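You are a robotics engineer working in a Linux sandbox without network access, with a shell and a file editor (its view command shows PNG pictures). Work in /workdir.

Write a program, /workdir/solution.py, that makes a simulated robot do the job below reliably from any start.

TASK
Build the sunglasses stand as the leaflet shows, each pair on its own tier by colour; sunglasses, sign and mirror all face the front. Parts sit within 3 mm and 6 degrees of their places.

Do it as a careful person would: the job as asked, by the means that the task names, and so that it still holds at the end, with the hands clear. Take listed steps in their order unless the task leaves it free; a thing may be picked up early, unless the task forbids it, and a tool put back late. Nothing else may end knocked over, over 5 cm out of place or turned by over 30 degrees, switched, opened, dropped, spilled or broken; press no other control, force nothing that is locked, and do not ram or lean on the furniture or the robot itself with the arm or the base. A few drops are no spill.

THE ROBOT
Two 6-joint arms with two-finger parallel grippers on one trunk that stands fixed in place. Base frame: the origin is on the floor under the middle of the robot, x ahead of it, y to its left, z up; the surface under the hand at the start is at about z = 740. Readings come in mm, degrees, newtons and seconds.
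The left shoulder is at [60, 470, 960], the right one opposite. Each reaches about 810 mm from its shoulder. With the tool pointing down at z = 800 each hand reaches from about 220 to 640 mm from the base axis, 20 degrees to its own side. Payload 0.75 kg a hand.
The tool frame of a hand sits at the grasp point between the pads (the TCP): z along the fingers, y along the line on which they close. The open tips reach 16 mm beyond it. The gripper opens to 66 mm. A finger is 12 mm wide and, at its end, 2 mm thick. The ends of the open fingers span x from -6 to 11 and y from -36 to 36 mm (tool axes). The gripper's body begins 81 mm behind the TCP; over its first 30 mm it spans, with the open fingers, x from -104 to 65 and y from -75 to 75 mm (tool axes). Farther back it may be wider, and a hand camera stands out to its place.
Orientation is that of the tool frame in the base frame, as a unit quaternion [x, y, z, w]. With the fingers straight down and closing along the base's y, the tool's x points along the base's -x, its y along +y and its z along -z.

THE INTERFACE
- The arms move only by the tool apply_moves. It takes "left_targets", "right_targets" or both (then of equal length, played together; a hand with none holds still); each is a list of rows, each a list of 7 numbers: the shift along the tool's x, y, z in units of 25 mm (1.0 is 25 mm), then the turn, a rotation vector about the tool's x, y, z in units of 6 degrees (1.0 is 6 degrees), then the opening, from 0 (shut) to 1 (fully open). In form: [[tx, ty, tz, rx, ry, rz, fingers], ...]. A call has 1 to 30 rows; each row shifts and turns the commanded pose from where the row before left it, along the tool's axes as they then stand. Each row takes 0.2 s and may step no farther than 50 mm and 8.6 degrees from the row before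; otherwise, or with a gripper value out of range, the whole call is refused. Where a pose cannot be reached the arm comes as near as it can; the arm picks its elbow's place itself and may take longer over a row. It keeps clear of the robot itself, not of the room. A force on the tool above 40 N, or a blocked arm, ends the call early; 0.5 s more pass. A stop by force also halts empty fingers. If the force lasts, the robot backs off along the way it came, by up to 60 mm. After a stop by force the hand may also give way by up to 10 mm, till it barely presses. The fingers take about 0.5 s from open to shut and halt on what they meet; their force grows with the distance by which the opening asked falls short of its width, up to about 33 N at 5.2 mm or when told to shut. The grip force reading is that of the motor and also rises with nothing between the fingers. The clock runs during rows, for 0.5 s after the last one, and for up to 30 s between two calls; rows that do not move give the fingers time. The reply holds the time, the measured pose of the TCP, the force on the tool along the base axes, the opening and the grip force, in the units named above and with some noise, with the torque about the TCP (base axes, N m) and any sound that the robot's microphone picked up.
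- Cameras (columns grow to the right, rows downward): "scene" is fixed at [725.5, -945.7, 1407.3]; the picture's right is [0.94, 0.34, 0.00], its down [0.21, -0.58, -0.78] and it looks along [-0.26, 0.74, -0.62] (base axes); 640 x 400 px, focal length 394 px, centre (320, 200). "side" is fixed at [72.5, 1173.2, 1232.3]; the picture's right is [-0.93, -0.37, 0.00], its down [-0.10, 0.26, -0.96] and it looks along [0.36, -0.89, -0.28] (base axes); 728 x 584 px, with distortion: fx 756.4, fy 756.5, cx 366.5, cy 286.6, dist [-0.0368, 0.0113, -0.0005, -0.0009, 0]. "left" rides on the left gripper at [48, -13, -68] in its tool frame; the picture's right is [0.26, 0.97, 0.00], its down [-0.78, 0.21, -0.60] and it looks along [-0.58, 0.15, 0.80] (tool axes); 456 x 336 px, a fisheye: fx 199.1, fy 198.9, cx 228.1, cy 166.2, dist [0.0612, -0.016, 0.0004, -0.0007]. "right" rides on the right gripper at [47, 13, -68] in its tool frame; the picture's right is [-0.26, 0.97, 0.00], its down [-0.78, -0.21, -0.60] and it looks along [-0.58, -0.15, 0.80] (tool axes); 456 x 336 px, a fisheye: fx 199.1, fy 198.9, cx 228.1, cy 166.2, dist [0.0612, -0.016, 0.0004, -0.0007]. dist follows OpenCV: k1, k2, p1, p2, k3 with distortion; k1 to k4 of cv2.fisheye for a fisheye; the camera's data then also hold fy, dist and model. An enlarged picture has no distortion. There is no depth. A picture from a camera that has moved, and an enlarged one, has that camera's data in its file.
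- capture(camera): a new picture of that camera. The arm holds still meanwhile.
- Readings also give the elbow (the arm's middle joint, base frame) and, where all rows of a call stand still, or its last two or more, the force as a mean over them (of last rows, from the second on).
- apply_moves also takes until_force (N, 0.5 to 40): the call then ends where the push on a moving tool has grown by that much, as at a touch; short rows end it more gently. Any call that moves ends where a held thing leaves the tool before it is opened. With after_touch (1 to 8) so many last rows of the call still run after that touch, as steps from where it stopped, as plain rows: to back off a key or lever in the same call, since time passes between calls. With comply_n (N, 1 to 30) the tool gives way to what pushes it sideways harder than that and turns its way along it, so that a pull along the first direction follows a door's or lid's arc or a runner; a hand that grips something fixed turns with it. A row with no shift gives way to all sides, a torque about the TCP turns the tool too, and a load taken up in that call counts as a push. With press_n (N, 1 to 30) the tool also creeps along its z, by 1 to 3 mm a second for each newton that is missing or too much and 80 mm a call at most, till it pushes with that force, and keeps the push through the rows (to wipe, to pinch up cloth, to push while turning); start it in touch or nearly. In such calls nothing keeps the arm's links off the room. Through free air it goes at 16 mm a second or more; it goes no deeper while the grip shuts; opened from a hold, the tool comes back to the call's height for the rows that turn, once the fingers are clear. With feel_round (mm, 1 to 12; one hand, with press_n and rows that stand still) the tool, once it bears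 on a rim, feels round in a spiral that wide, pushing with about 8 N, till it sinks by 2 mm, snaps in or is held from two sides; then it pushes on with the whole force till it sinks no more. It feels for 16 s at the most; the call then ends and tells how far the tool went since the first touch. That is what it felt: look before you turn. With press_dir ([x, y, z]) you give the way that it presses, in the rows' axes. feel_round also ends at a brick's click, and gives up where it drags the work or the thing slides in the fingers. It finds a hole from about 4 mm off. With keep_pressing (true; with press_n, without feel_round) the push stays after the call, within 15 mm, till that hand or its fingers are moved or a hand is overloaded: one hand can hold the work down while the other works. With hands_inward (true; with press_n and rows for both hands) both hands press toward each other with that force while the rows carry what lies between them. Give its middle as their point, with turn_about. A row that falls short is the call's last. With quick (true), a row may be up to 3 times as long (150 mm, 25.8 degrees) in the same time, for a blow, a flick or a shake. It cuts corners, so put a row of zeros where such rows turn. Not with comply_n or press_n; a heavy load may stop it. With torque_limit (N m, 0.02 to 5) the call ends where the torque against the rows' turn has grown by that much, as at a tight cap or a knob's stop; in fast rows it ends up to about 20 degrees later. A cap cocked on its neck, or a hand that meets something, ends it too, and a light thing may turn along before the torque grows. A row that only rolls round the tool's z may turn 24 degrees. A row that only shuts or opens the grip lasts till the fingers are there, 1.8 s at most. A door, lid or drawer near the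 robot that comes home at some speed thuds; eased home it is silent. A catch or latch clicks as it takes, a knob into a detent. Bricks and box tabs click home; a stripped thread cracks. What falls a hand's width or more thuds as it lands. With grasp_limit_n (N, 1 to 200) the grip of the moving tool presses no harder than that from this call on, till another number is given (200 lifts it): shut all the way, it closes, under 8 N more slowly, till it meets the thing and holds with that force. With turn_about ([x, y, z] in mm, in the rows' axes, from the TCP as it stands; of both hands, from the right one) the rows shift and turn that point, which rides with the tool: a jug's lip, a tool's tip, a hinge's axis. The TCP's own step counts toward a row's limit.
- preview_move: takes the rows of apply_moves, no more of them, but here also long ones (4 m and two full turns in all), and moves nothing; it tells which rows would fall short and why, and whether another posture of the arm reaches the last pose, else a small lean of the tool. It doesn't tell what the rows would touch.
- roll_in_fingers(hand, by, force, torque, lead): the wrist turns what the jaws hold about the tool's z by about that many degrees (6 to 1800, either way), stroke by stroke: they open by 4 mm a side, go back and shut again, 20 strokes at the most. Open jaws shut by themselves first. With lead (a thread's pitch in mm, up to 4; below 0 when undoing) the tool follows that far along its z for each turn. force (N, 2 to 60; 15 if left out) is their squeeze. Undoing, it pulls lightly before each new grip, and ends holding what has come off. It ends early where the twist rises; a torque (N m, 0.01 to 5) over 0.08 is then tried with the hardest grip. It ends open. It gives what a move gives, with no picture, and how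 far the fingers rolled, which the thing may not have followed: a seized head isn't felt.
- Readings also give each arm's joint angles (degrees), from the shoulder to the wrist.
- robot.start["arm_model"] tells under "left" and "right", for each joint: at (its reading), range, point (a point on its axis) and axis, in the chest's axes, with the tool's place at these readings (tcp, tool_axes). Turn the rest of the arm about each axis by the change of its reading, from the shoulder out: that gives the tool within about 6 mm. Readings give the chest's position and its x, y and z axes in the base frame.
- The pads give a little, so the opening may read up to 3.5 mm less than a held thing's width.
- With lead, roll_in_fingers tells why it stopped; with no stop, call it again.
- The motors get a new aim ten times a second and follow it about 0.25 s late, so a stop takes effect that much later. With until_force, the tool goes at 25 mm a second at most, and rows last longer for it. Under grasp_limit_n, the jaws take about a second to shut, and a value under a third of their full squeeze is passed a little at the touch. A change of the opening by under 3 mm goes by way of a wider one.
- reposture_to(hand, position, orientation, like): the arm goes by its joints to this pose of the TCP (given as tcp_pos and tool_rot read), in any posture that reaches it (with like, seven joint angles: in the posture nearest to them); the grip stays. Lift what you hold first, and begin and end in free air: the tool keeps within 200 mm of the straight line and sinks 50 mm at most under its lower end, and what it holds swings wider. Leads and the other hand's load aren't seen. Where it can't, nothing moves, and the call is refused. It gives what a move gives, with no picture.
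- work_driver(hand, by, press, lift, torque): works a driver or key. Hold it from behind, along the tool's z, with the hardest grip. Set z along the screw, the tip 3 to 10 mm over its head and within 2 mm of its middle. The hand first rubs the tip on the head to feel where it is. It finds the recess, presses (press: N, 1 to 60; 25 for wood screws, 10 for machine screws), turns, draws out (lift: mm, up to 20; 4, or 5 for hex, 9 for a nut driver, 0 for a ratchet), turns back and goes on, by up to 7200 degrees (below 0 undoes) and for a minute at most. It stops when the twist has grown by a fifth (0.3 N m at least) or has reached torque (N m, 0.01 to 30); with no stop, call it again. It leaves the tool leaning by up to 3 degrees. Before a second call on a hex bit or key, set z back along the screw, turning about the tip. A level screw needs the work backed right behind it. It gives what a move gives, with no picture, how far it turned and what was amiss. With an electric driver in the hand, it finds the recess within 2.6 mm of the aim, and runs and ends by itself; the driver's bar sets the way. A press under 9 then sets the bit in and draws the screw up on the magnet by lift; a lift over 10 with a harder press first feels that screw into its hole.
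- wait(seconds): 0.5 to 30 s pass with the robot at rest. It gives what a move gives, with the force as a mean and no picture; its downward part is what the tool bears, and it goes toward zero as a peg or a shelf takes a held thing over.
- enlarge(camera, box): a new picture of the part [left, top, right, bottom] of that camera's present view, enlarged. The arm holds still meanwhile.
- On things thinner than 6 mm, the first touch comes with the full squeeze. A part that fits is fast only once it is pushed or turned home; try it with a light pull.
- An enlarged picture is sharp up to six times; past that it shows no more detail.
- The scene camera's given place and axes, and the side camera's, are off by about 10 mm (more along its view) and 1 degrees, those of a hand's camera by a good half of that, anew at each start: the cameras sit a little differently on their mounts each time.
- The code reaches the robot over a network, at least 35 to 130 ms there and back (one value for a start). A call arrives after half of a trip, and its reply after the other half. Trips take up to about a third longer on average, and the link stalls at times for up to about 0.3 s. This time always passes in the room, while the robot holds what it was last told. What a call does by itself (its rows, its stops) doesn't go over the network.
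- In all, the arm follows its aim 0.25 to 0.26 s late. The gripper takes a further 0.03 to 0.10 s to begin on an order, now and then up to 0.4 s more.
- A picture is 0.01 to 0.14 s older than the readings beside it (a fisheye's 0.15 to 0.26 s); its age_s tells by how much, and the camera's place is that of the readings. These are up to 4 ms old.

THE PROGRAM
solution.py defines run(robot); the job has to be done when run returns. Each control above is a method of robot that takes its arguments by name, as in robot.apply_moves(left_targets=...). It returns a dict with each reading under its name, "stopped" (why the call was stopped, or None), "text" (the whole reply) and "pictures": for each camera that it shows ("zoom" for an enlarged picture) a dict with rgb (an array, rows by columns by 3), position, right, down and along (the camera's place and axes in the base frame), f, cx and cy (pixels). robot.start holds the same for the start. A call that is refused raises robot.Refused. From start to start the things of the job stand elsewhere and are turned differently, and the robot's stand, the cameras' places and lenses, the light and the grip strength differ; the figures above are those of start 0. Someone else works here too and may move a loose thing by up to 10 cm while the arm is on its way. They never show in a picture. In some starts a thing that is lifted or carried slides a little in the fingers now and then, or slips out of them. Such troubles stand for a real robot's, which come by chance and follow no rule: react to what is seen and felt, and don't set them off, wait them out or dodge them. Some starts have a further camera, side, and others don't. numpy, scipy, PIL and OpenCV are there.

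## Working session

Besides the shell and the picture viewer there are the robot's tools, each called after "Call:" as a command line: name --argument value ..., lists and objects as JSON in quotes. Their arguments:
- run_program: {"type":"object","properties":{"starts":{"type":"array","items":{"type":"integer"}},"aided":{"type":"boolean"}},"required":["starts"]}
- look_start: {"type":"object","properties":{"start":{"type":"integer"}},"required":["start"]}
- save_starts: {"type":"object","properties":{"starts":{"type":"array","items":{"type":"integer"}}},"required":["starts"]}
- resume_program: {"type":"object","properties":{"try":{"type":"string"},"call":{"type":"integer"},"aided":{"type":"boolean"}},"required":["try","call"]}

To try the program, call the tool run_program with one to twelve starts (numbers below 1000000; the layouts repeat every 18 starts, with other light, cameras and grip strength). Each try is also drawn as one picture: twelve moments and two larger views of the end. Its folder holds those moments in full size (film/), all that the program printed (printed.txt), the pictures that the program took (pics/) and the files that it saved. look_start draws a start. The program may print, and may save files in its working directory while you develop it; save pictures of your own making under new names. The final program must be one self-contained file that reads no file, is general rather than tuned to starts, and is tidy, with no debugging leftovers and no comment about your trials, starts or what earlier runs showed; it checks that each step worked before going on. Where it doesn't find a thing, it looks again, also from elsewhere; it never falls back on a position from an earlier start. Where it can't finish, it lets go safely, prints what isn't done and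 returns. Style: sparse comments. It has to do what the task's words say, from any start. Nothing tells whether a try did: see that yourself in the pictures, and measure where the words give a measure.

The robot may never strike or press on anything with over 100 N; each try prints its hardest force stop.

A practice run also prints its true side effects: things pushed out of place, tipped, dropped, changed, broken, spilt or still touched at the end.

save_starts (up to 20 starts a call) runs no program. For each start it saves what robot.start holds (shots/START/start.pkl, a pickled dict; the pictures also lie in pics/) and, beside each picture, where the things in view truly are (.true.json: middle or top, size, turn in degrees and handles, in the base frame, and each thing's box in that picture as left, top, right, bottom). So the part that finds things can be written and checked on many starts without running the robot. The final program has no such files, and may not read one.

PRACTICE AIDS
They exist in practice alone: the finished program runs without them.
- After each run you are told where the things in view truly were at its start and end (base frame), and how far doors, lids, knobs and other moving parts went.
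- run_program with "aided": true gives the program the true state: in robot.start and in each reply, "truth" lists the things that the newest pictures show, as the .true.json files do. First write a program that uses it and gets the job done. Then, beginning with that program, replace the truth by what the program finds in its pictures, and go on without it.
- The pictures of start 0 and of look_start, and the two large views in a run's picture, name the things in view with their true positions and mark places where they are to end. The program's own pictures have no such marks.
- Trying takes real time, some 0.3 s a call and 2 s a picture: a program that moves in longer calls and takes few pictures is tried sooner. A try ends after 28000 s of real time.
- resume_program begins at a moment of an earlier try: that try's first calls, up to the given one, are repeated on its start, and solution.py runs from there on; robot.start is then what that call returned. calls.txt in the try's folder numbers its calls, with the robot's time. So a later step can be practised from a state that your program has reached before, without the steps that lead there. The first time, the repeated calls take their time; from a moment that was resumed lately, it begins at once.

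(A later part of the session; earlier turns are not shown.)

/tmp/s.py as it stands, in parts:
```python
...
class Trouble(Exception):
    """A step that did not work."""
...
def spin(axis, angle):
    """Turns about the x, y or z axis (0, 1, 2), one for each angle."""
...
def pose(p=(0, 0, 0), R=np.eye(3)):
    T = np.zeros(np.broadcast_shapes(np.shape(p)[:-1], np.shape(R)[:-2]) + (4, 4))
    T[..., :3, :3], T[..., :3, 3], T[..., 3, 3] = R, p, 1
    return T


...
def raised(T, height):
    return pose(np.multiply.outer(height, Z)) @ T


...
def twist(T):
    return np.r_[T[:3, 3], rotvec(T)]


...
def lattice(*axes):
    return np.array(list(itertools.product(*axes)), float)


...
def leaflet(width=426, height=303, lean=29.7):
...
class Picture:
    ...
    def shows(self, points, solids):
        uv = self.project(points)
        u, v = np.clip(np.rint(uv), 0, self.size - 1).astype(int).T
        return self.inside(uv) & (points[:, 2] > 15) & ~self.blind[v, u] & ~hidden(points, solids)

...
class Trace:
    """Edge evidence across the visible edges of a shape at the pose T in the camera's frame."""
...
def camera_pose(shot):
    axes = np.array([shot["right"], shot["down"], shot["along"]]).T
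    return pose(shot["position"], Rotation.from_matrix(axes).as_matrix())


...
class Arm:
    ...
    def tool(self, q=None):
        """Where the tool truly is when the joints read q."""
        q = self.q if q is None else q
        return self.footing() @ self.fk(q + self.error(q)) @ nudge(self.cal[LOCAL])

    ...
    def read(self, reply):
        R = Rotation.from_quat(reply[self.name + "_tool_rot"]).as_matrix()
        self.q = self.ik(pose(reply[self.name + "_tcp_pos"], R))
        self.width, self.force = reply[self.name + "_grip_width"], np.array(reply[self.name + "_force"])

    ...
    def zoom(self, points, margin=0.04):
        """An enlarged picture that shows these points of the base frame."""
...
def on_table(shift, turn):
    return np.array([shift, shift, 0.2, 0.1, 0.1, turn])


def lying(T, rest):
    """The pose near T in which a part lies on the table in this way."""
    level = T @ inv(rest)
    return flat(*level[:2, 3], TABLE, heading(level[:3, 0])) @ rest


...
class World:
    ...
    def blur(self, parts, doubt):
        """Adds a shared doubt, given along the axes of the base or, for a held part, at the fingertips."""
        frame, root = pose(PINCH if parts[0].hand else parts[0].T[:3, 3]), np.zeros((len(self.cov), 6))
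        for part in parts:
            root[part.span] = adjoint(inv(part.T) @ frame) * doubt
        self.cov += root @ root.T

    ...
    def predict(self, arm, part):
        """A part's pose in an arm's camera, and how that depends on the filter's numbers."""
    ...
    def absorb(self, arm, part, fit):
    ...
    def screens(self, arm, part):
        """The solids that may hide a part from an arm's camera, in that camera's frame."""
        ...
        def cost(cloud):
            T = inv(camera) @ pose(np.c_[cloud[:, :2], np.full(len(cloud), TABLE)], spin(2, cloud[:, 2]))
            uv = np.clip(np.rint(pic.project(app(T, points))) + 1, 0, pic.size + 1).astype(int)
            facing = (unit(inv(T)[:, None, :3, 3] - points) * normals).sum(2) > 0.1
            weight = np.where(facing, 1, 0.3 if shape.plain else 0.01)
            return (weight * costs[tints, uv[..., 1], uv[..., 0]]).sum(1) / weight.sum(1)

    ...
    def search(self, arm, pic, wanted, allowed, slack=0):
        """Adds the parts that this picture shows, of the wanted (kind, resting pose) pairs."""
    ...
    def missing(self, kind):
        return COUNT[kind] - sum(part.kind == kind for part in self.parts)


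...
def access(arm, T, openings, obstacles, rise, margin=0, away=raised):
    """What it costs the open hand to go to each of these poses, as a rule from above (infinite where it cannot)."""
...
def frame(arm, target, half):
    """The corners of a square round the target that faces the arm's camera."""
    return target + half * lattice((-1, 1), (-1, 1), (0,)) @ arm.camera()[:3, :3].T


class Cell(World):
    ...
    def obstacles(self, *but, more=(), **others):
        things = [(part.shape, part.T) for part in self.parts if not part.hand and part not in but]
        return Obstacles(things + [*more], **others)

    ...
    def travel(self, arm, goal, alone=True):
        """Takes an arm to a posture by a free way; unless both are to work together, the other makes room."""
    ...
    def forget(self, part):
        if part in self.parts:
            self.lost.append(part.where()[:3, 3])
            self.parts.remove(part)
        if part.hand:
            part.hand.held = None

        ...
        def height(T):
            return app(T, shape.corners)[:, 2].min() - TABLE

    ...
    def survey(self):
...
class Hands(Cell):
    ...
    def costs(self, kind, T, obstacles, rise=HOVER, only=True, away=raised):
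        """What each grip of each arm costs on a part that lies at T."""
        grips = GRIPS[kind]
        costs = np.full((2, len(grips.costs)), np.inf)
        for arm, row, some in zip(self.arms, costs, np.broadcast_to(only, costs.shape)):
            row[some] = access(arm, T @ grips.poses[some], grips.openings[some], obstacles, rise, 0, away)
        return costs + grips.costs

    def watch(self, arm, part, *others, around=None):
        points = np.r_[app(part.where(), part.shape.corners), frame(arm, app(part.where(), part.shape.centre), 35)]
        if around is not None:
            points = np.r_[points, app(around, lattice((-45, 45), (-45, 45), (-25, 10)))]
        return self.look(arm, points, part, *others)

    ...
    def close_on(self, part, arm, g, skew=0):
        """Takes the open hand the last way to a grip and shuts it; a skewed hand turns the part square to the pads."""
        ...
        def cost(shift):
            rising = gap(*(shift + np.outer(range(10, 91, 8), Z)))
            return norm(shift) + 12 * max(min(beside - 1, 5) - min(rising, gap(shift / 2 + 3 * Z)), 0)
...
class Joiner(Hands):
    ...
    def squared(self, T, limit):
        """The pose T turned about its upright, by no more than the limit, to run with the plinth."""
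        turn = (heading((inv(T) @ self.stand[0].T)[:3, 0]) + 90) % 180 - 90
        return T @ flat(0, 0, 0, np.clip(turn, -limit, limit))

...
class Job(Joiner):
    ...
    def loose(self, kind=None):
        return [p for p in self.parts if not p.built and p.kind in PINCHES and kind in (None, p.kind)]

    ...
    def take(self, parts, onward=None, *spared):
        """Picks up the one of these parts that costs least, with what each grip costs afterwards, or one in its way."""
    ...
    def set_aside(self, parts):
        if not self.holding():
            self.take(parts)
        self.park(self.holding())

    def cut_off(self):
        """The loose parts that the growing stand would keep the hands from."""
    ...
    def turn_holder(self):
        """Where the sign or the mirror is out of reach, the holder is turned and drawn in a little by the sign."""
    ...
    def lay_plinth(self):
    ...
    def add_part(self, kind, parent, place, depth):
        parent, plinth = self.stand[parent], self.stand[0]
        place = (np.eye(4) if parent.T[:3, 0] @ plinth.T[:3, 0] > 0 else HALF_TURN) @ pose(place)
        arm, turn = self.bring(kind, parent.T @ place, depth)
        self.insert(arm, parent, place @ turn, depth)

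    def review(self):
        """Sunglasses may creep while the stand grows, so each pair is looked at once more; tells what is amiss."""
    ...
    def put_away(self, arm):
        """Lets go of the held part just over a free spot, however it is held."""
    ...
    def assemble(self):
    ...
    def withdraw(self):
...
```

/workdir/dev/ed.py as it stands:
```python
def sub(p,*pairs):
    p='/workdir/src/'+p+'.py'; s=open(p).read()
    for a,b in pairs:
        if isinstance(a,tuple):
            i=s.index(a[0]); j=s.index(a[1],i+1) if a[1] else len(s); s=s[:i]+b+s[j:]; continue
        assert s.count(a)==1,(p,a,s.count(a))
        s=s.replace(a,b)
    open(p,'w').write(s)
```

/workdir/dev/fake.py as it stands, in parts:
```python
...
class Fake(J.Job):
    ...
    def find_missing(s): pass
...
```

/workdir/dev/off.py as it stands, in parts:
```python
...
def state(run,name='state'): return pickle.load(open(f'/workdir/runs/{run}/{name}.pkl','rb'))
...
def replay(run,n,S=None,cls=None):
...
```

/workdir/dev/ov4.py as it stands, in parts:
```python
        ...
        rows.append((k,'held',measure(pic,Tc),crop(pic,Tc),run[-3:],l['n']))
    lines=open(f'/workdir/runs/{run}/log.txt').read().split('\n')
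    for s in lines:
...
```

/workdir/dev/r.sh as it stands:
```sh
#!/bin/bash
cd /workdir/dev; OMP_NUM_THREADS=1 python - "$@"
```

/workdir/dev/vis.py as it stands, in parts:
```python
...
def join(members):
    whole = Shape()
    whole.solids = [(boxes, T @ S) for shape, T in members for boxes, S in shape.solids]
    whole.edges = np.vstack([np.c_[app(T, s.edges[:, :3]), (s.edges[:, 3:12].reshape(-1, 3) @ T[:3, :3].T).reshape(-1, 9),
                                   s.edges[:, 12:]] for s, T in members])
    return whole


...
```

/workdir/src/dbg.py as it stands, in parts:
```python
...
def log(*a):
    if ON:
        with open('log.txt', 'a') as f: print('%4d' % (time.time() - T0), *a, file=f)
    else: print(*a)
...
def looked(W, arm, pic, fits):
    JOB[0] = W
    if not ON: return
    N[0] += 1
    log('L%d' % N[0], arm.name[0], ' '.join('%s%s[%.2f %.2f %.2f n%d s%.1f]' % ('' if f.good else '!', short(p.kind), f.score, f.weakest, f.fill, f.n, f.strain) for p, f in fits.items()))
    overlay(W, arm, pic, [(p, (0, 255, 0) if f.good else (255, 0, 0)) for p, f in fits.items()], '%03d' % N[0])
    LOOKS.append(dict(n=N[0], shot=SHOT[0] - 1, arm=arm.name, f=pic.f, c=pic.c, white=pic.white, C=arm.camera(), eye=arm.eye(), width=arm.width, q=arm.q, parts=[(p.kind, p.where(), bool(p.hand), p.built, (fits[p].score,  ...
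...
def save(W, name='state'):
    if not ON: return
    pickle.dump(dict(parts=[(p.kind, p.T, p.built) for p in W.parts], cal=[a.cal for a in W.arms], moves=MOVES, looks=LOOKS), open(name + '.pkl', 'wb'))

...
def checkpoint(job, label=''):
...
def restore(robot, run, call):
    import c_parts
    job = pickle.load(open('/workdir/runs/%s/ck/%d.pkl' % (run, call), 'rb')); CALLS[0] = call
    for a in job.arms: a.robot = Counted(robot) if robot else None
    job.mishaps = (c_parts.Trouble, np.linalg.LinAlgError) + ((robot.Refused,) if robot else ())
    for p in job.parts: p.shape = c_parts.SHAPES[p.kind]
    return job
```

```bash
cd /workdir; grep -v "carry\|tried\|at grip\|width" runs/033_start185/log.txt | grep -n "GRASP\|TROUBLE\|SITE\|PARK\|BLOCK\|DRAW\|STOP\|CHECK\|forget\|IDENT" | cut -c1-170 | tail -75
```

```text
28:  89 SITE [348. -80.] -87.14853647811253 384.5001699500043
29:  90 GRASP post right 28 [350.5 -20.5 740. ] tilt 0.0 skew 0 at [ 0.  0. 40.]
34: 100 PARK post [ 594.3 -254.8] 11
37: 107 GRASP plinth right 19 [ 454.9 -144.5  740. ] tilt 0.0 skew 0 at [ 0.  8. 30.]
41: 123 SITE [350.1 -81.1] -88.75723065843444 302.5517708970385
42: 124 BLOCKERS grooved bar ['pink sunglasses']
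43: 124 GRASP pink sunglasses left 81 [551.   74.3 740.1] tilt 27.0 skew 0 at [-69.5  30.   34. ]
48: 137 PARK pink sunglasses [546.6 372.3] 12
51: 145 CHECKPOINT 86 sign
52: 145 GRASP sign left 61 [506.2 256.9 757.9] tilt 9.0 skew 0 at [ 0.  0. 19.]
59: 158 CHECKPOINT 100 enter
64: 172 CHECKPOINT 114 beam
65: 173 GRASP beam right 31 [ 364.7 -394.3  740. ] tilt 0.0 skew 0 at [0.  0.  7.5]
72: 191 CHECKPOINT 129 enter
77: 197 CHECKPOINT 137 temple bar
78: 198 GRASP temple bar right 117 [ 502.7 -360.6  740. ] tilt 0.0 skew 0 at [0.  0.  7.5]
85: 213 CHECKPOINT 151 enter
92: 220 CHECKPOINT 161 grooved bar
93: 220 GRASP grooved bar right 42 [ 578.2 -403.1  739.9] tilt 0.0 skew 0 at [0. 0. 9.]
100: 237 CHECKPOINT 175 enter
108: 245 CHECKPOINT 185 yellow sunglasses
109: 245 GRASP yellow sunglasses left 45 [301.6 280.7 740. ] tilt 9.0 skew 0 at [ 0.   0.  29.5]
117: 262 CHECKPOINT 200 enter
123: 272 CHECKPOINT 211 post
124: 272 GRASP post right 84 [ 295. -213.  740.] tilt 0.0 skew 0 at [ 0.  0. 40.]
131: 290 CHECKPOINT 227 enter
136: 297 CHECKPOINT 235 beam
137: 298 GRASP beam right 135 [ 365.5 -315.2  739.9] tilt 0.0 skew 0 at [ 0.   0.  19.5]
141: 305 STOP stopped in row 6 (right hand): the held thing left the tool; the commanded pose is now the measured one []
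142: 305 TROUBLE the right arm was stopped
143: 305   forget beam [ 365.2 -315.   784.8]
149: 316 IDENTIFY beam [20.1  0.  11.5  0. ] 2 [0.64, 0.0, 0.5, 0.0] [ -0.   -0.    1.  738.1]
150: 316 CHECKPOINT 253 beam
151: 316 GRASP beam right 31 [ 364.3 -266.1  740. ] tilt -0.0 skew 0 at [0.  0.  7.5]
158: 332 CHECKPOINT 267 enter
163: 340 CHECKPOINT 275 temple bar
164: 340 GRASP temple bar right 60 [ 762.6 -524.9  740. ] tilt 45.0 skew 44 at [-0.  -0.   7.5]
170: 349 PARK temple bar [ 626.5 -512.4] 36
174: 356 GRASP temple bar right 40 [ 626.4 -513.2  740. ] tilt 0.0 skew 0 at [0.  0.  7.5]
181: 371 CHECKPOINT 308 enter
188: 380 CHECKPOINT 318 grooved bar
189: 381 GRASP grooved bar right 122 [ 411.  -507.9  740. ] tilt -0.0 skew 0 at [0. 0. 9.]
196: 398 CHECKPOINT 333 enter
204: 410 CHECKPOINT 344 teal sunglasses
205: 410 GRASP teal sunglasses left 46 [316.  106.5 740.1] tilt 18.0 skew 0 at [ 0.  0. 29.]
212: 429 CHECKPOINT 359 enter
218: 442 CHECKPOINT 371 post
219: 443 GRASP post right 28 [ 595.1 -253.8  740. ] tilt 0.0 skew 0 at [ 0.  0. 40.]
226: 460 CHECKPOINT 387 enter
231: 467 CHECKPOINT 395 beam
232: 468 GRASP beam right 31 [ 365.9 -322.9  738.8] tilt 0.0 skew 0 at [0.  0.  7.5]
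239: 482 CHECKPOINT 409 enter
244: 493 CHECKPOINT 417 temple bar
245: 493 GRASP temple bar right 953 [ 705.1 -232.4  740. ] tilt 36.0 skew 0 at [79.5  0.  17.6]
250: 503 PARK temple bar [ 613.1 -258.7] 35
253: 518 GRASP temple bar right 41 [ 611.7 -259.8  740. ] tilt 9.0 skew 0 at [0.  0.  7.5]
260: 537 CHECKPOINT 449 enter
267: 548 CHECKPOINT 459 grooved bar
268: 548 TROUBLE the grooved bar is out of reach
269: 548 CHECKPOINT 459 grooved bar
270: 548 TROUBLE the grooved bar is out of reach
271: 548 CHECKPOINT 459 grooved bar
272: 548 TROUBLE the grooved bar is out of reach
273: 549 CHECKPOINT 459 grooved bar
274: 549 TROUBLE the grooved bar is out of reach
275: 549 CHECKPOINT 459 grooved bar
276: 549 TROUBLE the grooved bar is out of reach
277: 549 CHECKPOINT 459 grooved bar
278: 549 TROUBLE the grooved bar is out of reach
279: 549 CHECKPOINT 459 grooved bar
280: 549 TROUBLE the grooved bar is out of reach
281: 549 CHECKPOINT 459 grooved bar
282: 549 TROUBLE the grooved bar is out of reach
283: 549 CHECKPOINT 459 grooved bar
284: 549 TROUBLE the grooved bar is out of reach
```

```bash
cd /workdir; cat dev/off.py; cat > dev/rep.py <<'EOF'
from fake import *
import glob
def shots(run): return {int(os.path.basename(f).split('_')[0]):f for f in glob.glob('/workdir/runs/%s/pics/*_zoom.png'%run)}
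def load(f):
    c=json.load(open(f[:-3]+'json')); c['rgb']=cv2.imread(f)[...,::-1].copy(); return c
class Replay:
    def __init__(s,job,arm,files): s.files=list(files); s.arm=arm
    def place(s):
        s.arm.q=s.arm.ik(J.camera_pose(load(s.files[0]))@inv(s.arm.mount)); return s.arm
    def enlarge(s,camera,box): return {'pictures':{'zoom':load(s.files.pop(0))}}
EOF
dev/r.sh <<'EOF'
from rep import *
job=dbg.restore(None,'033_start185',275); S=shots('032_start185'); arm=job.arms[0]; arm.width=0
p=[p for p in job.parts if p.kind=='temple bar' and p.T[0,3]>740][0]; job.forget(p)
R=Replay(job,arm,[S[n] for n in (395,397,399,401)]); arm.robot=R; job.view=lambda *a,**k:R.place()
job.find_missing()
for p in job.loose('temple bar'):
    print(p.T, job.costs(p.kind,p.T,job.obstacles(p)).min())
EOF
```

```text
import os; os.environ['OMP_NUM_THREADS']=os.environ['OPENBLAS_NUM_THREADS']='1'
from dv import *
import h_cell as h_job, dbg
class Stub:
    class Refused(Exception): pass
    def __init__(s,st): s.start=pickle.load(open(f'/workdir/shots/{st%18}/start.pkl','rb'))
def zooms(run): return sorted(glob.glob(f'/workdir/runs/{run}/pics/*_zoom.png'),key=lambda f:int(os.path.basename(f).split('_')[0]))
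def state(run,name='state'): return pickle.load(open(f'/workdir/runs/{run}/{name}.pkl','rb'))
def picture(run,L):
    f=zooms(run)[L.get('shot',L['n']+3)]; c=json.load(open(f[:-3]+'json')); c['rgb']=cv2.imread(f)[...,::-1].copy()
    return Picture(c,L['white'])
def replay(run,n,S=None,cls=None):
    S=S or state(run); L=[l for l in S['looks'] if l['n']==n][0]
    W=(cls or h_job.Cell)(Stub(int(run.split('start')[-1]))); arm=[a for a in W.arms if a.name==L['arm']][0]
    arm.mount=L['eye']; arm.q=arm.ik(L['C']@inv(L['eye'])); arm.width=L['width']; W.cov*=.1**2
    for k,T,h,b,_ in L['parts']:
        p=W.add(k,T,on_table(1,.5)); p.built=b
        if h: W.put(p,inv(arm.tool())@T,np.array([1,1,1,1,1,1.]),arm); arm.held=p
    pic=picture(run,L); pic.mask_dark(moved(fingers(arm.width,-60,3).screen,inv(arm.eye())))
    return W,arm,pic
  forget temple bar [ 762.6  -524.86  740.01]
IDENTIFY temple bar [ 0.   22.98  0.   21.38] 2 [0.0, 0.7, 0.0, 0.71] [  0.     0.01   1.   739.26]
[[   0.34    0.94   -0.    705.23]
 [  -0.94    0.34    0.   -232.4 ]
 [   0.      0.      1.    740.05]
 [   0.      0.      0.      1.  ]] 160.80609451143653
[[   0.87    0.5    -0.01  773.17]
 [  -0.5     0.87   -0.01 -525.88]
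 [   0.      0.01    1.    739.26]
 [   0.      0.      0.      1.  ]] 45.12172327638524
```

```bash
cd /workdir; for r in 181 192 193; do echo == $r; n=$(grep -n TROUBLE runs/033_start$r/log.txt | head -1 | cut -d: -f1); sed -n "$((n-9)),$((n+26))p" runs/033_start$r/log.txt | grep -v "tried\|at grip" | cut -c1-175; done
```

```text
== 181
 652 L140 l pink[0.60 0.50 0.84 n500 s1.8] gbar[0.78 0.54 0.70 n180 s0.8] beam[0.48 0.27 0.98 n242 s0.4] post[0.70 0.59 0.95 n143 s0.8] teal[0.71 0.53 0.55 n211 s0.9] !gbar[0.
 653   RESULT pink sunglasses True 0.60 0.57 [ 0.7 -0.1 -0.4 -0.4 -0.7 -0.2]
 653 CHECKPOINT 541 post
 654 GRASP post left 177 [348.2 147.  739.9] tilt 45.0 skew 0 at [ 0.  0. 40.]
 657 L141 l post[0.57 0.51 0.97 n147 s0.6]
 660 L142 l post[0.54 0.52 0.85 n222 s0.7]
 661   width 46.7 48
 663 L143 l !post[0.13 0.18 0.62 n166 s3.1]
 663 TROUBLE the post does not show in the hand
 663 CHECKPOINT 551 post
 668 L144 l !post[0.26 0.12 0.90 n92 s3.3] !post[0.59 0.50 0.75 n19 s0.3] pink[0.56 0.51 0.80 n119 s1.3] tbar[0.39 0.40 0.93 n84 s0.8] beam[0.46 0.46 0.97 n63 s0.4] gbar[0.70 
 668 TROUBLE the post does not show in the hand
 679   forget post [541.1 104.8 763.7]
 682 L145 l tbar[0.62 0.52 0.89 n145 s1.0]
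 683   found post[590.  69.] 0.74
 686 L146 l post[0.74 0.66 0.99 n257 s0.1]
 688 L147 l post[0.71 0.54 0.98 n257 s0.1]
 689 L148 l post[0.70 0.55 0.99 n257 s0.0]
 689 IDENTIFY post [ 0.  24.   0.  21.7] 2 [0.0, 0.74, 0.0, 0.74] [ -1.   -0.   -0.  752.7]
 689 CHECKPOINT 567 post
 690 GRASP post left 178 [590.3  68.5 752.7] tilt -36.0 skew 0 at [ 0.  0. 40.]
 691 L149 l post[0.75 0.60 0.98 n192 s0.1]
 693 L150 l post[0.66 0.51 0.98 n244 s0.4]
 694   width 46.9 48
 696 L151 l post[0.61 0.57 0.97 n234 s0.3]
 697   held [ 0.2 -0.  -0.2 -0.   0.1  0.2]
 702 L152 l post[0.64 0.58 0.96 n230 s0.4] post[0.55 0.50 0.75 n84 s0.6] pink[0.59 0.57 0.64 n146 s0.8] tbar[0.54 0.50 0.98 n149 s1.2] beam[0.59 0.50 0.98 n138 s1.5] !gbar[0.0
 704   carry   [ 1.7 -0.4 -0.1  0.1 -0.  -0.2] [ 5.  -6.8  0.3]
 704   carry   [ 1.  -0.6  1.1 -0.1  0.  -0.1] [ 0.9 -0.4  1.9]
 705 L153 l post[0.64 0.58 0.95 n234 s0.1] !post[0.80 0.50 0.75 n22 s0.7] pink[0.61 0.52 0.65 n224 s1.1] beam[0.55 0.48 0.96 n144 s0.5] tbar[0.62 0.57 0.96 n98 s0.3] gbar[0.79
 706 CHECKPOINT 581 enter
 707   carry   [ 0.8 -0.8  0.   0.1  0.1 -0. ] [ 1.1 -1.1  1.6]
 707   carry   [ 0.8 -0.3 -0.1  0.1  0.1 -0. ] [ 0.5 -1.7  2.2]
== 192
 117 GRASP teal sunglasses left 44 [297.3 151.7 740. ] tilt 0.0 skew 0 at [ 0.  0. 29.]
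 121 L24 l teal[0.50 0.32 0.54 n422 s0.8] yellow[0.48 0.46 0.77 n41 s1.1] pink[0.71 0.54 0.94 n127 s1.0] !post[0.00 0.00 0.00 n0 s0.0]
 123 L25 l teal[0.57 0.40 0.79 n325 s2.0] yellow[0.44 0.39 0.82 n58 s1.0] !post[0.00 0.00 0.00 n0 s0.0]
 124   width 5.4 6.0
 126 L26 l teal[0.67 0.40 0.90 n166 s1.2] !yellow[0.00 0.00 0.00 n0 s0.0] !post[0.00 0.00 0.00 n0 s0.0]
 126   held [-0.6  0.2  0.1  0.8 -0.4  0.1]
 126 PARK teal sunglasses [406.4 455.7] 10
 130 L27 l !teal[0.67 0.40 0.30 n163 s0.7] yellow[0.61 0.52 0.94 n130 s0.6]
 130 TROUBLE the teal sunglasses does not show in the hand
 137 SITE [360.  58.] 86.2820374227646 303.33663260820634
 138 PARK teal sunglasses [398.7 470.4] 4
 142 L28 l !teal[0.66 0.40 0.30 n155 s0.6] yellow[0.69 0.63 0.76 n91 s0.3]
 142 TROUBLE the teal sunglasses does not show in the hand
 150   forget teal sunglasses [337.4 162.4 752.4]
 154 L29 l plinth[0.56 0.48 0.95 n500 s0.4] pink[0.60 0.54 0.67 n500 s0.5] !sign[0.29 0.28 0.37 n64 s0.3] !holder[0.16 0.22 0.91 n61 s0.5] beam[0.61 0.49 0.92 n378 s0.5] gbar[
 155   found teal[334. 165.] 0.55
 158 L30 l teal[0.65 0.60 0.83 n500 s0.2]
 160 L31 l teal[0.48 0.45 0.67 n500 s0.1]
 163 L32 l teal[0.61 0.57 0.87 n500 s0.1]
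 163 IDENTIFY teal sunglasses [ 0.   0.   0.  24.8  0.   2.4  0.  13.4] 4 [0.0, 0.0, 0.0, 0.65, 0.0, 0.34, 0.0, 0.61] [ -0.   -0.    1.  741.6]
 172 SITE [360.  58.] 86.28121017107348 332.98553517952445
 172 GRASP pink sunglasses left 17 [443.6 189.9 740. ] tilt 18.0 skew 0 at [ 0.  0. 31.]
 176 L33 l pink[0.53 0.44 0.86 n500 s0.9]
 178 L34 l pink[0.50 0.45 0.93 n447 s1.5]
 179   width 4.8 6.0
 181   wider pink sunglasses [ 0.2 -0.   0.6  0.1 -0.7 -0. ] 0.52 243
 182 L35 l pink[0.53 0.48 0.94 n250 s0.2] sign[0.82 0.61 0.96 n26 s0.3] holder[0.59 0.36 0.94 n85 s0.9] !gbar[0.00 0.00 0.00 n0 s0.0]
 182   held [ 1.1 -0.   0.9 -0.2 -0.7  0.1]
 182 PARK pink sunglasses [464.4 453. ] 10
 186 L36 l pink[0.55 0.43 0.94 n248 s0.2]
 187   carry   [0.8 0.4 0.6 0.  0.1 0.1] [ 2.9 -0.4  1.5]
 188   carry T [ 0.8  0.3  0.9  0.  -0.2  0. ] [1.  0.6 2.3]
 190 L37 l pink[0.57 0.45 0.83 n500 s0.8]
== 193
 127 L22 r plinth[0.61 0.41 0.85 n386 s0.6]
 135 SITE [348.3 -37.5] -3.7369824904287188 417.77370223593283
 136 CHECKPOINT 69 sign
 136 GRASP sign left 224 [438.9 362.  758. ] tilt 36.0 skew 0 at [-31.   0.  17.]
 142 L23 l sign[0.94 0.56 0.97 n61 s0.3] holder[0.49 0.49 0.71 n60 s0.2]
 143 L24 l sign[0.79 0.64 0.97 n60 s1.0] holder[0.51 0.47 0.63 n59 s0.2]
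 144   width 3.7 5
 147 L25 l !sign[0.29 0.30 0.44 n93 s1.6] yellow[0.51 0.41 0.78 n283 s3.9] mirror[0.50 0.45 0.87 n89 s2.8] holder[0.53 0.48 0.92 n55 s1.5]
 147 TROUBLE the sign does not show in the hand
 150 CHECKPOINT 81 sign
 151 PASS sign left 24 gap 19.0 [357.7 -50.8 883.8] at [ 0.  0. 19.]
 157   wider sign [-2.2 -0.2 -5.   0.3  7.1 -0.3] 0.50 92
 158 L26 l sign[0.68 0.25 0.97 n86 s1.2] plinth[0.61 0.29 0.97 n227 s0.6] beam[0.55 0.32 0.95 n406 s0.7]
 162 L27 r sign[0.55 0.37 0.87 n123 s1.8] plinth[0.69 0.64 0.93 n253 s0.4] teal[0.56 0.53 0.82 n364 s0.6]
 164 L28 r !sign[0.53 0.31 0.27 n165 s5.5] plinth[0.69 0.61 0.93 n212 s0.8] teal[0.55 0.49 0.74 n428 s0.8]
 166 TROUBLE the sign does not show in the other hand
 167 CHECKPOINT 90 sign
 167 PASS sign left 18 gap 21.0 [317.1 -89.4 941.6] at [ 0.  0. 19.]
 176   wider sign [ 8.8 -0.2 -6.1  0.1  0.7  0. ] 0.75 99
 176 L29 l sign[0.82 0.63 0.85 n104 s2.1] beam[0.60 0.43 0.89 n383 s1.1] beam[0.58 0.32 0.98 n376 s1.3]
 180 L30 r sign[0.86 0.50 0.90 n80 s2.2] plinth[0.62 0.52 0.99 n328 s1.1] !beam[0.00 0.00 0.00 n0 s0.0]
 182 L31 r sign[0.40 0.38 0.81 n138 s1.2] plinth[0.63 0.59 0.97 n290 s1.7] !beam[0.00 0.00 0.00 n0 s0.0]
 184   width 4.2 5
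 190 L32 r sign[0.61 0.51 0.71 n92 s0.4] plinth[0.58 0.51 0.94 n334 s3.9] !beam[0.00 0.00 0.00 n0 s0.0]
 194 L33 r sign[0.90 0.56 0.94 n88 s0.3] plinth[0.78 0.65 0.74 n226 s0.5] beam[0.60 0.49 0.96 n374 s0.7]
 195   carry   [ 0.4  0.3 -1.4  0.3  0.  -0.1] [6.8 5.1 0.2]
 195   carry   [-2.  -1.8 -2.5 -0.3  0.5  0.1] [-3.2 -2.   1.1]
 196 L34 r sign[0.83 0.54 0.94 n80 s0.3] plinth[0.78 0.52 0.62 n39 s0.5] beam[0.47 0.30 0.95 n166 s0.5]
 196 CHECKPOINT 110 enter
 199   carry   [ 0.9  0.3  0.7 -0.2 -0.  -0.1] [ 5.1  4.6 -0.5]
 199   carry   [ 0.9  0.2  0.7 -0.2 -0.  -0.1] [5.  4.3 0.1]
 200   carry   [ 1.1  0.4  0.8 -0.2 -0.1 -0.2] [ 4.5  2.9 -0.3]
 200   carry   [ 1.2  0.5  0.8 -0.1 -0.2 -0.1] [ 4.5  3.3 -0.3]
 201   carry T [ 0.8  1.4  2.2  0.5 -0.1 -0.1] [ 0.7 -0.4  4.8]
```

```bash
cd /workdir; python - <<'EOF'
import cv2,numpy as np
L=[('181',142),('181',143),('181',144),('192',26),('192',27),('192',28),('193',25),('193',28)]
ims=[]
for r,n in L:
    im=cv2.imread(f'runs/033_start{r}/o/{n:03d}.jpg'); s=380/max(im.shape[:2]); im=cv2.resize(im,None,fx=s,fy=s,interpolation=cv2.INTER_AREA)
    o=np.zeros((380,380,3),np.uint8); o[:im.shape[0],:im.shape[1]]=im; cv2.putText(o,f'{r} L{n}',(3,14),0,.5,(0,255,255),1); ims.append(o)
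cv2.imwrite('v/m.jpg',np.vstack([np.hstack(ims[:4]),np.hstack(ims[4:])]))
EOF
```

```text
(no output)
```

View /workdir/v/m.jpg

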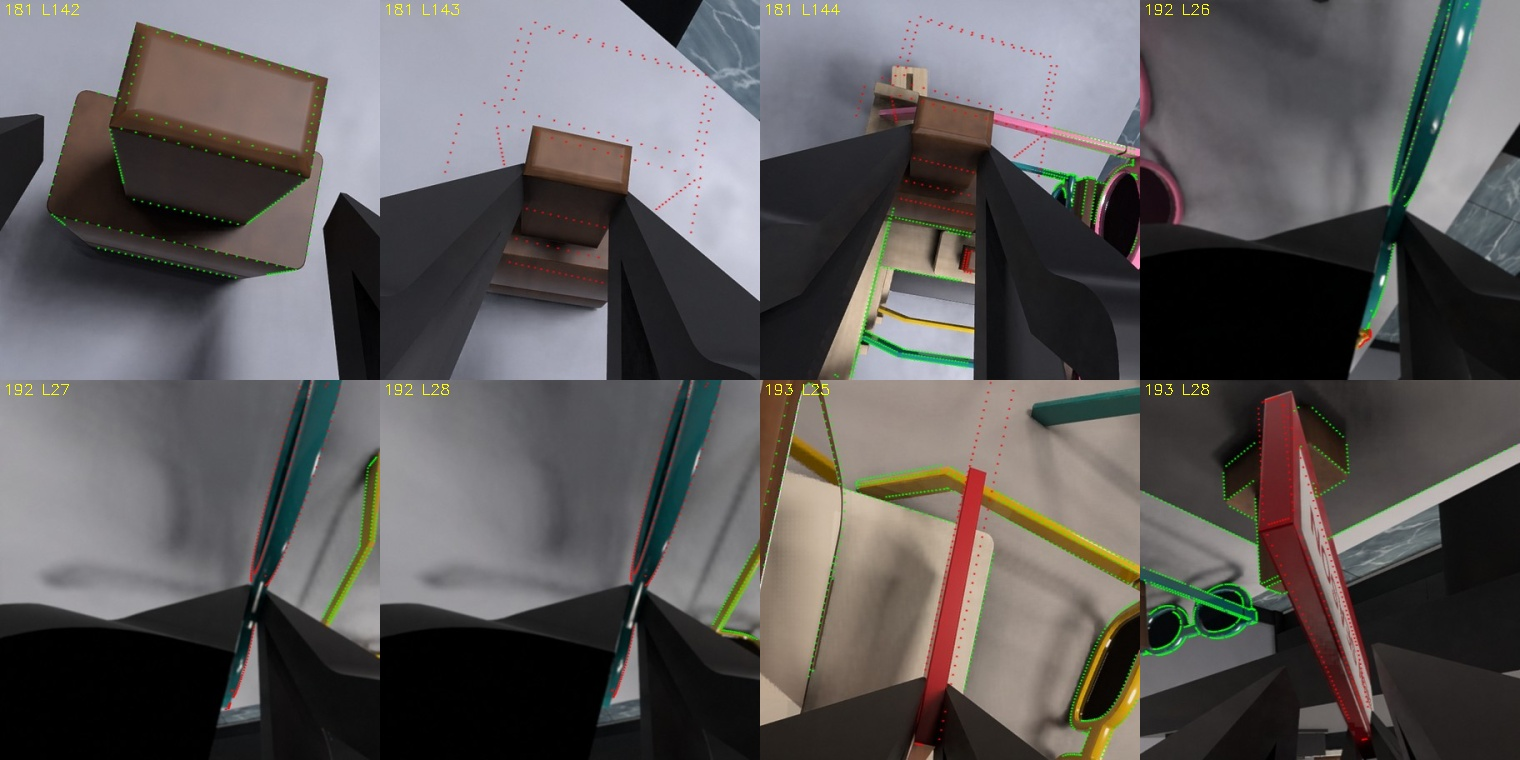

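```bash
cd /workdir; dev/r.sh <<'EOF'
from ed import sub
sub('d_vision',('''        shaded = not shape.plain and self.weakest > 0.3 and self.strain < 2
''','''        shaded = (self.score > 0.55 or not shape.plain) and self.weakest > 0.3 and self.strain < 2
'''))
sub('i_hands',
('''            row[some] = access(arm, T @ grips.poses[some], grips.openings[some], obstacles, rise, 0, away)
''','''            row[some] = access(arm, T @ grips.poses[some], grips.openings[some], obstacles, rise, margin, away)
'''),
('''        grips = GRIPS[kind]
        costs = np.full((2, len(grips.costs)), np.inf)
''','''        grips, margin = GRIPS[kind], -3 * (self.setbacks > 3)
        costs = np.full((2, len(grips.costs)), np.inf)
'''),
(('    def check_held(','    def close_on('),'''    def find_in_hand(self, arm):
        """Looks for the held part where it may have slid down or turned between the fingers; tells whether it shows."""
        part, down, options = arm.held, -arm.tool()[2, :3] * [1, 0, 1], []
        pic, held = arm.zoom(frame(arm, app(arm.tool(), PINCH), 70)), part.T
        for far, turn in lattice((0, 12, 24, 36), (0, -20, 20, -40, 40)):
            self.put(part, pose(PINCH + far * down, spin(1, turn)) @ pose(-PINCH) @ held, 2 * SLID, arm)
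            fit = self.fit(arm, pic, part)
            if fit.good and fit.score > 0.45 and fit.weakest > 0.22 and fit.strain < 3:
                options.append(((fit.score - 0.3) * np.sqrt(fit.extent), part.T, fit))
        _, T, fit = max(options, key=lambda option: option[0], default=(0, held, None))
        self.put(part, T, 2 * SLID, arm)
        if fit:
            self.absorb(arm, part, fit)
        dbg.log("INHAND", part.kind, slip(held, part.T), sorted(round(o[0], 1) for o in options)[::-1][:6], arm.width)  #D
        dbg.looked(self, arm, pic, {part: self.fit(arm, pic, part)})  #D
        return bool(fit)

    def check_held(self, arm, *others, around=None):
        part, before = arm.held, arm.held.T
        self.blur([part], IN_GRIP)
        seen = self.watch(arm, part, *others, around=around)
        part.unseen = part not in seen and not (arm.width > 1 and self.find_in_hand(arm))
        if part.unseen:
            raise Trouble("the %s does not show in the hand" % part.kind)
        if slip(before, part.T).max() > 12:
            raise Trouble("the %s has slid in the fingers" % part.kind)
        return seen

'''),
('''class Hands(Cell):''','''def slip(before, after):
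    """How far a held part has gone between the fingertips, and how far it has turned."""
    return norm(twist(pose(-PINCH) @ after @ inv(before) @ pose(PINCH)).reshape(2, 3), axis=1)


class Hands(Cell):'''),
('''        if part.kind not in SLOTS and cost(shifts[0]) > 15 and free.any() and norm(shift := min(shifts[free], key=cost)):
''','''        caught = part.kind not in SLOTS and cost(shifts[0]) > 15
        if caught and free.any() and norm(shift := min(shifts[free], key=cost)):
'''),
('''        arm.held, arm.grip, arm.wide = part, g, opening
''','''        arm.held, arm.grip, arm.wide, part.unseen = part, g, opening, False
'''))
sub('f_world',('self.hand, self.built, self.score, self.unseen = None, False, 0.0, 0','self.hand, self.built, self.score, self.unseen = None, False, 0.0, False'))
sub('h_cell',
('''        self.lost, self.drawn, self.unsure, self.surveyed = [], set(), [], False
''','''        self.lost, self.drawn, self.unsure, self.surveyed, self.setbacks = [], set(), [], False, 0
'''),
('''        if scores.max() < 0.42:
            self.forget(part)
''','''        rest = max(np.eye(4), *RESTS[kind], key=lambda rest: rest[2, :3] @ part.T[2, :3])
        if scores.max() < 0.42:
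            self.forget(part)
        elif rest[2, :3] @ part.T[2, :3] > 0.998:
            self.put(part, lying(part.T, rest), on_table(3, 2))
        else:
            self.put(part, raised(part.T, max(-height(part.T), 0)), np.array([3, 3, 2, 2, 2, 2]))
'''))
sub('j_job',
('''        self.site, self.setbacks = None, 0
        self.mishaps = Trouble, robot.Refused, np.linalg.LinAlgError
''','''        self.site, self.mishaps = None, (Trouble, robot.Refused, ValueError)
'''),
('''        if np.isinf(fair):
            raise''','''        if np.isinf(fair):
            self.unsure += [part] * (part.kind in MOVABLE)
            raise'''),
('''            if grips.firm[g] and direct.min() < min(parked[a, g], passed[a, g], 1000) + 20:
''','''            firm = grips.firm[g] and slip(inv(grips.squared[g]), arm.held.T)[0] < 10
            if firm and direct.min() < min(parked[a, g], passed[a, g], 1000) + 20:
'''),
('''            if not arm:
                self.take([part for''','''            if not (arm or self.loose(kind)):
                raise Trouble("the %s has gone" % kind)
            if not arm:
                self.take([part for'''),
('''            if arm.held and (arm.held.unseen > 1 or self.setbacks == 5):
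                self.put_away(arm)
''','''            if arm.held and (self.setbacks == 5 or arm.held.unseen and not self.look_again(arm)):
                self.put_away(arm)
'''),
('''    def recover(self):''','''    def look_again(self, arm):
        """Tells whether the held part shows against another background."""
        self.travel(arm, arm.home)
        arm.held.unseen = not self.find_in_hand(arm)
        return not arm.held.unseen

    def recover(self):'''),
(('    def assemble(self):','    def withdraw('),'''    def advance(self):
        """Takes the next step of the leaflet."""
        if not self.stand:
            if not self.drawn & set(SLOTS):
                self.turn_holder()
            return self.lay_plinth()
        for _ in range(8):
            if any(arm.held for arm in self.arms) or not (parts := self.cut_off()):
                break
            self.set_aside(parts)
        self.add_part(*STEPS[len(self.stand)])

    def build(self):
        """Works through the job, recovering from setbacks; tells why it gave up, if it did."""
        while self.setbacks < 9:
            try:
                if self.setbacks:
                    self.recover()
                if not self.surveyed:
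                    self.survey()
                    dbg.save(self, "survey")  #D
                    dbg.checkpoint(self, "start")  #D
                self.find_missing()
                if lacking := [kind for kind in PINCHES if self.missing(kind)]:
                    return "not found: " + ", ".join(lacking)
                if len(self.stand) == len(STEPS):
                    dbg.checkpoint(self, "review")  #D
                    return self.review()
                self.advance()
                self.setbacks = 0
            except self.mishaps as trouble:
                dbg.log("TROUBLE", trouble, "" if isinstance(trouble, Trouble) else dbg.trace())  #D
                self.setbacks, reason = self.setbacks + 1, str(trouble)
                print("Setback:", reason)
        return reason

'''))
EOF
cat >> src/dbg.py <<'EOF'
def trace():
    import traceback; return traceback.format_exc()
EOF
sed -i 's/(c_parts.Trouble, np.linalg.LinAlgError)/(c_parts.Trouble, ValueError)/' src/dbg.py
grep -n "TROUBLE.*show" runs/03[01]*/log.txt runs/02[5-8]*/log.txt | cut -c1-110
```

```text
runs/030_start151/log.txt:721:1059 TROUBLE the yellow sunglasses do not show on the stand
runs/030_start151/log.txt:731:1078 TROUBLE the yellow sunglasses do not show on the stand
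runs/030_start151/log.txt:741:1098 TROUBLE the yellow sunglasses do not show on the stand
runs/030_start151/log.txt:751:1118 TROUBLE the yellow sunglasses do not show on the stand
runs/030_start151/log.txt:761:1138 TROUBLE the yellow sunglasses do not show on the stand
runs/030_start151/log.txt:771:1160 TROUBLE the yellow sunglasses do not show on the stand
runs/030_start151/log.txt:781:1183 TROUBLE the yellow sunglasses do not show on the stand
runs/030_start151/log.txt:791:1205 TROUBLE the yellow sunglasses do not show on the stand
runs/030_start151/log.txt:801:1227 TROUBLE the yellow sunglasses do not show on the stand
runs/030_start155/log.txt:745: 978 TROUBLE the yellow sunglasses do not show on the stand
runs/030_start155/log.txt:755: 997 TROUBLE the yellow sunglasses do not show on the stand
runs/030_start155/log.txt:765:1017 TROUBLE the yellow sunglasses do not show on the stand
runs/030_start155/log.txt:775:1037 TROUBLE the yellow sunglasses do not show on the stand
runs/030_start155/log.txt:785:1056 TROUBLE the yellow sunglasses do not show on the stand
runs/030_start155/log.txt:795:1074 TROUBLE the yellow sunglasses do not show on the stand
runs/030_start155/log.txt:805:1093 TROUBLE the yellow sunglasses do not show on the stand
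runs/030_start155/log.txt:815:1112 TROUBLE the yellow sunglasses do not show on the stand
runs/030_start155/log.txt:825:1132 TROUBLE the yellow sunglasses do not show on the stand
runs/030_start159/log.txt:528: 655 TROUBLE the post does not show in the hand
runs/030_start159/log.txt:531: 661 TROUBLE the post does not show in the hand
runs/031_start164/log.txt:353: 460 TROUBLE the post does not show in the hand
runs/031_start164/log.txt:356: 468 TROUBLE the post does not show in the hand
runs/027_start91/log.txt:155: 322 TROUBLE the grooved bar does not show between the fingers
runs/027_start96/log.txt:45: 107 TROUBLE the teal sunglasses does not show between the fingers
runs/028_start111/log.txt:1166:1438 TROUBLE the yellow sunglasses does not show in the hand
runs/028_start111/log.txt:1774:2054 TROUBLE the yellow sunglasses does not show in the hand
runs/028_start115/log.txt:582: 947 TROUBLE the beam does not show in the other hand
runs/028_start115/log.txt:587: 960 TROUBLE the beam does not show in the other hand
runs/028_start115/log.txt:592: 977 TROUBLE the beam does not show in the other hand
runs/028_start115/log.txt:597: 991 TROUBLE the beam does not show in the other hand
runs/028_start115/log.txt:602:1005 TROUBLE the beam does not show in the other hand
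runs/028_start115/log.txt:607:1020 TROUBLE the beam does not show in the other hand
runs/028_start115/log.txt:616:1043 TROUBLE the beam does not show in the hand
runs/028_start115/log.txt:619:1050 TROUBLE the beam does not show in the hand
runs/028_start118/log.txt:63: 146 TROUBLE the sign does not show in the hand
runs/028_start118/log.txt:67: 151 TROUBLE the sign does not show in the hand
```

```bash
cd /workdir; cat > dev/inh.py <<'EOF'
from fake import *
import re
ims=[]
for run in ('033_start181','030_start159','031_start164','028_start118','033_start193','028_start111'):
    S=state(run); L=open(f'/workdir/runs/{run}/log.txt').read().split('\n')
    for i,l in enumerate(L):
        if 'TROUBLE' in l and 'show in the hand' in l:
            n=int(re.search(r' L(\d+) ',[x for x in L[:i] if re.search(r'^ *\d+ L\d+ ',x)][-1]).group(1))
            W,arm,pic=replay(run,n,S,J.Job); arm.zoom=lambda *a:pic; t=time.time(); print(run,n,end=' ')
            ok=W.find_in_hand(arm); print('   ',ok,'%.1f s'%(time.time()-t),'score %.2f'%arm.held.score)
            im=pic.rgb.copy(); tr=J.Trace(pic,arm.held.shape,W.predict(arm,arm.held)[0],W.screens(arm,arm.held),3,400)
            for u,v in tr.uv: cv2.circle(im,(int(u),int(v)),2,(0,255,0) if ok else (255,0,0),-1)
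            s=300/max(im.shape[:2]); im=cv2.resize(im,None,fx=s,fy=s,interpolation=cv2.INTER_AREA); o=np.zeros((300,300,3),np.uint8); o[:im.shape[0],:im.shape[1]]=im[...,::-1]; cv2.putText(o,f'{run[-3:]} L{n}',(3,14),0,.5,(0,255,255),1); ims.append(o)
while len(ims)%4: ims.append(0*ims[0])
cv2.imwrite('/workdir/v/m.jpg',np.vstack([np.hstack(ims[i:i+4]) for i in range(0,len(ims),4)]))
EOF
cd dev; python inh.py
```

```text
033_start181 143 INHAND post [42.01 10.14] [np.float64(2.4), np.float64(2.4)] 20.8
    True 0.9 s score 0.51
033_start181 144 INHAND post [42.88 11.55] [np.float64(3.0), np.float64(2.9)] 20.8
    True 0.9 s score 0.56
030_start159 152 INHAND post [27.91  2.48] [np.float64(5.3), np.float64(5.2), np.float64(5.2), np.float64(5.1)] 11.0
    True 0.8 s score 0.74
030_start159 153 INHAND post [28.05  2.3 ] [np.float64(5.1), np.float64(5.1), np.float64(5.1), np.float64(5.1)] 11.0
    True 0.9 s score 0.73
031_start164 99 INHAND post [30.56 10.84] [np.float64(3.9), np.float64(3.9), np.float64(1.9), np.float64(1.7), np.float64(1.7)] 11.1
    True 0.8 s score 0.68
031_start164 100 INHAND post [30.7  10.88] [np.float64(3.2), np.float64(2.4), np.float64(2.1), np.float64(2.0), np.float64(1.8)] 11.1
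    True 0.9 s score 0.61
028_start118 26 INHAND sign [15.06 25.52] [np.float64(4.6), np.float64(3.9), np.float64(3.7), np.float64(3.4), np.float64(3.4)] 36.7
    True 0.8 s score 0.87
028_start118 27 INHAND sign [ 9.15 22.16] [np.float64(4.4), np.float64(4.2), np.float64(4.0)] 36.7
    True 0.7 s score 0.87
033_start193 25 INHAND sign [12.97  8.85] [np.float64(5.7), np.float64(5.6), np.float64(5.6), np.float64(5.4), np.float64(5.3), np.float64(5.1)] 3.7
    True 0.8 s score 0.90
028_start111 271 INHAND yellow sunglasses [0. 0.] [] 5.1
    False 1.2 s score 0.00
028_start111 402 INHAND yellow sunglasses [0. 0.] [] 5.3
    False 1.1 s score 0.00
```

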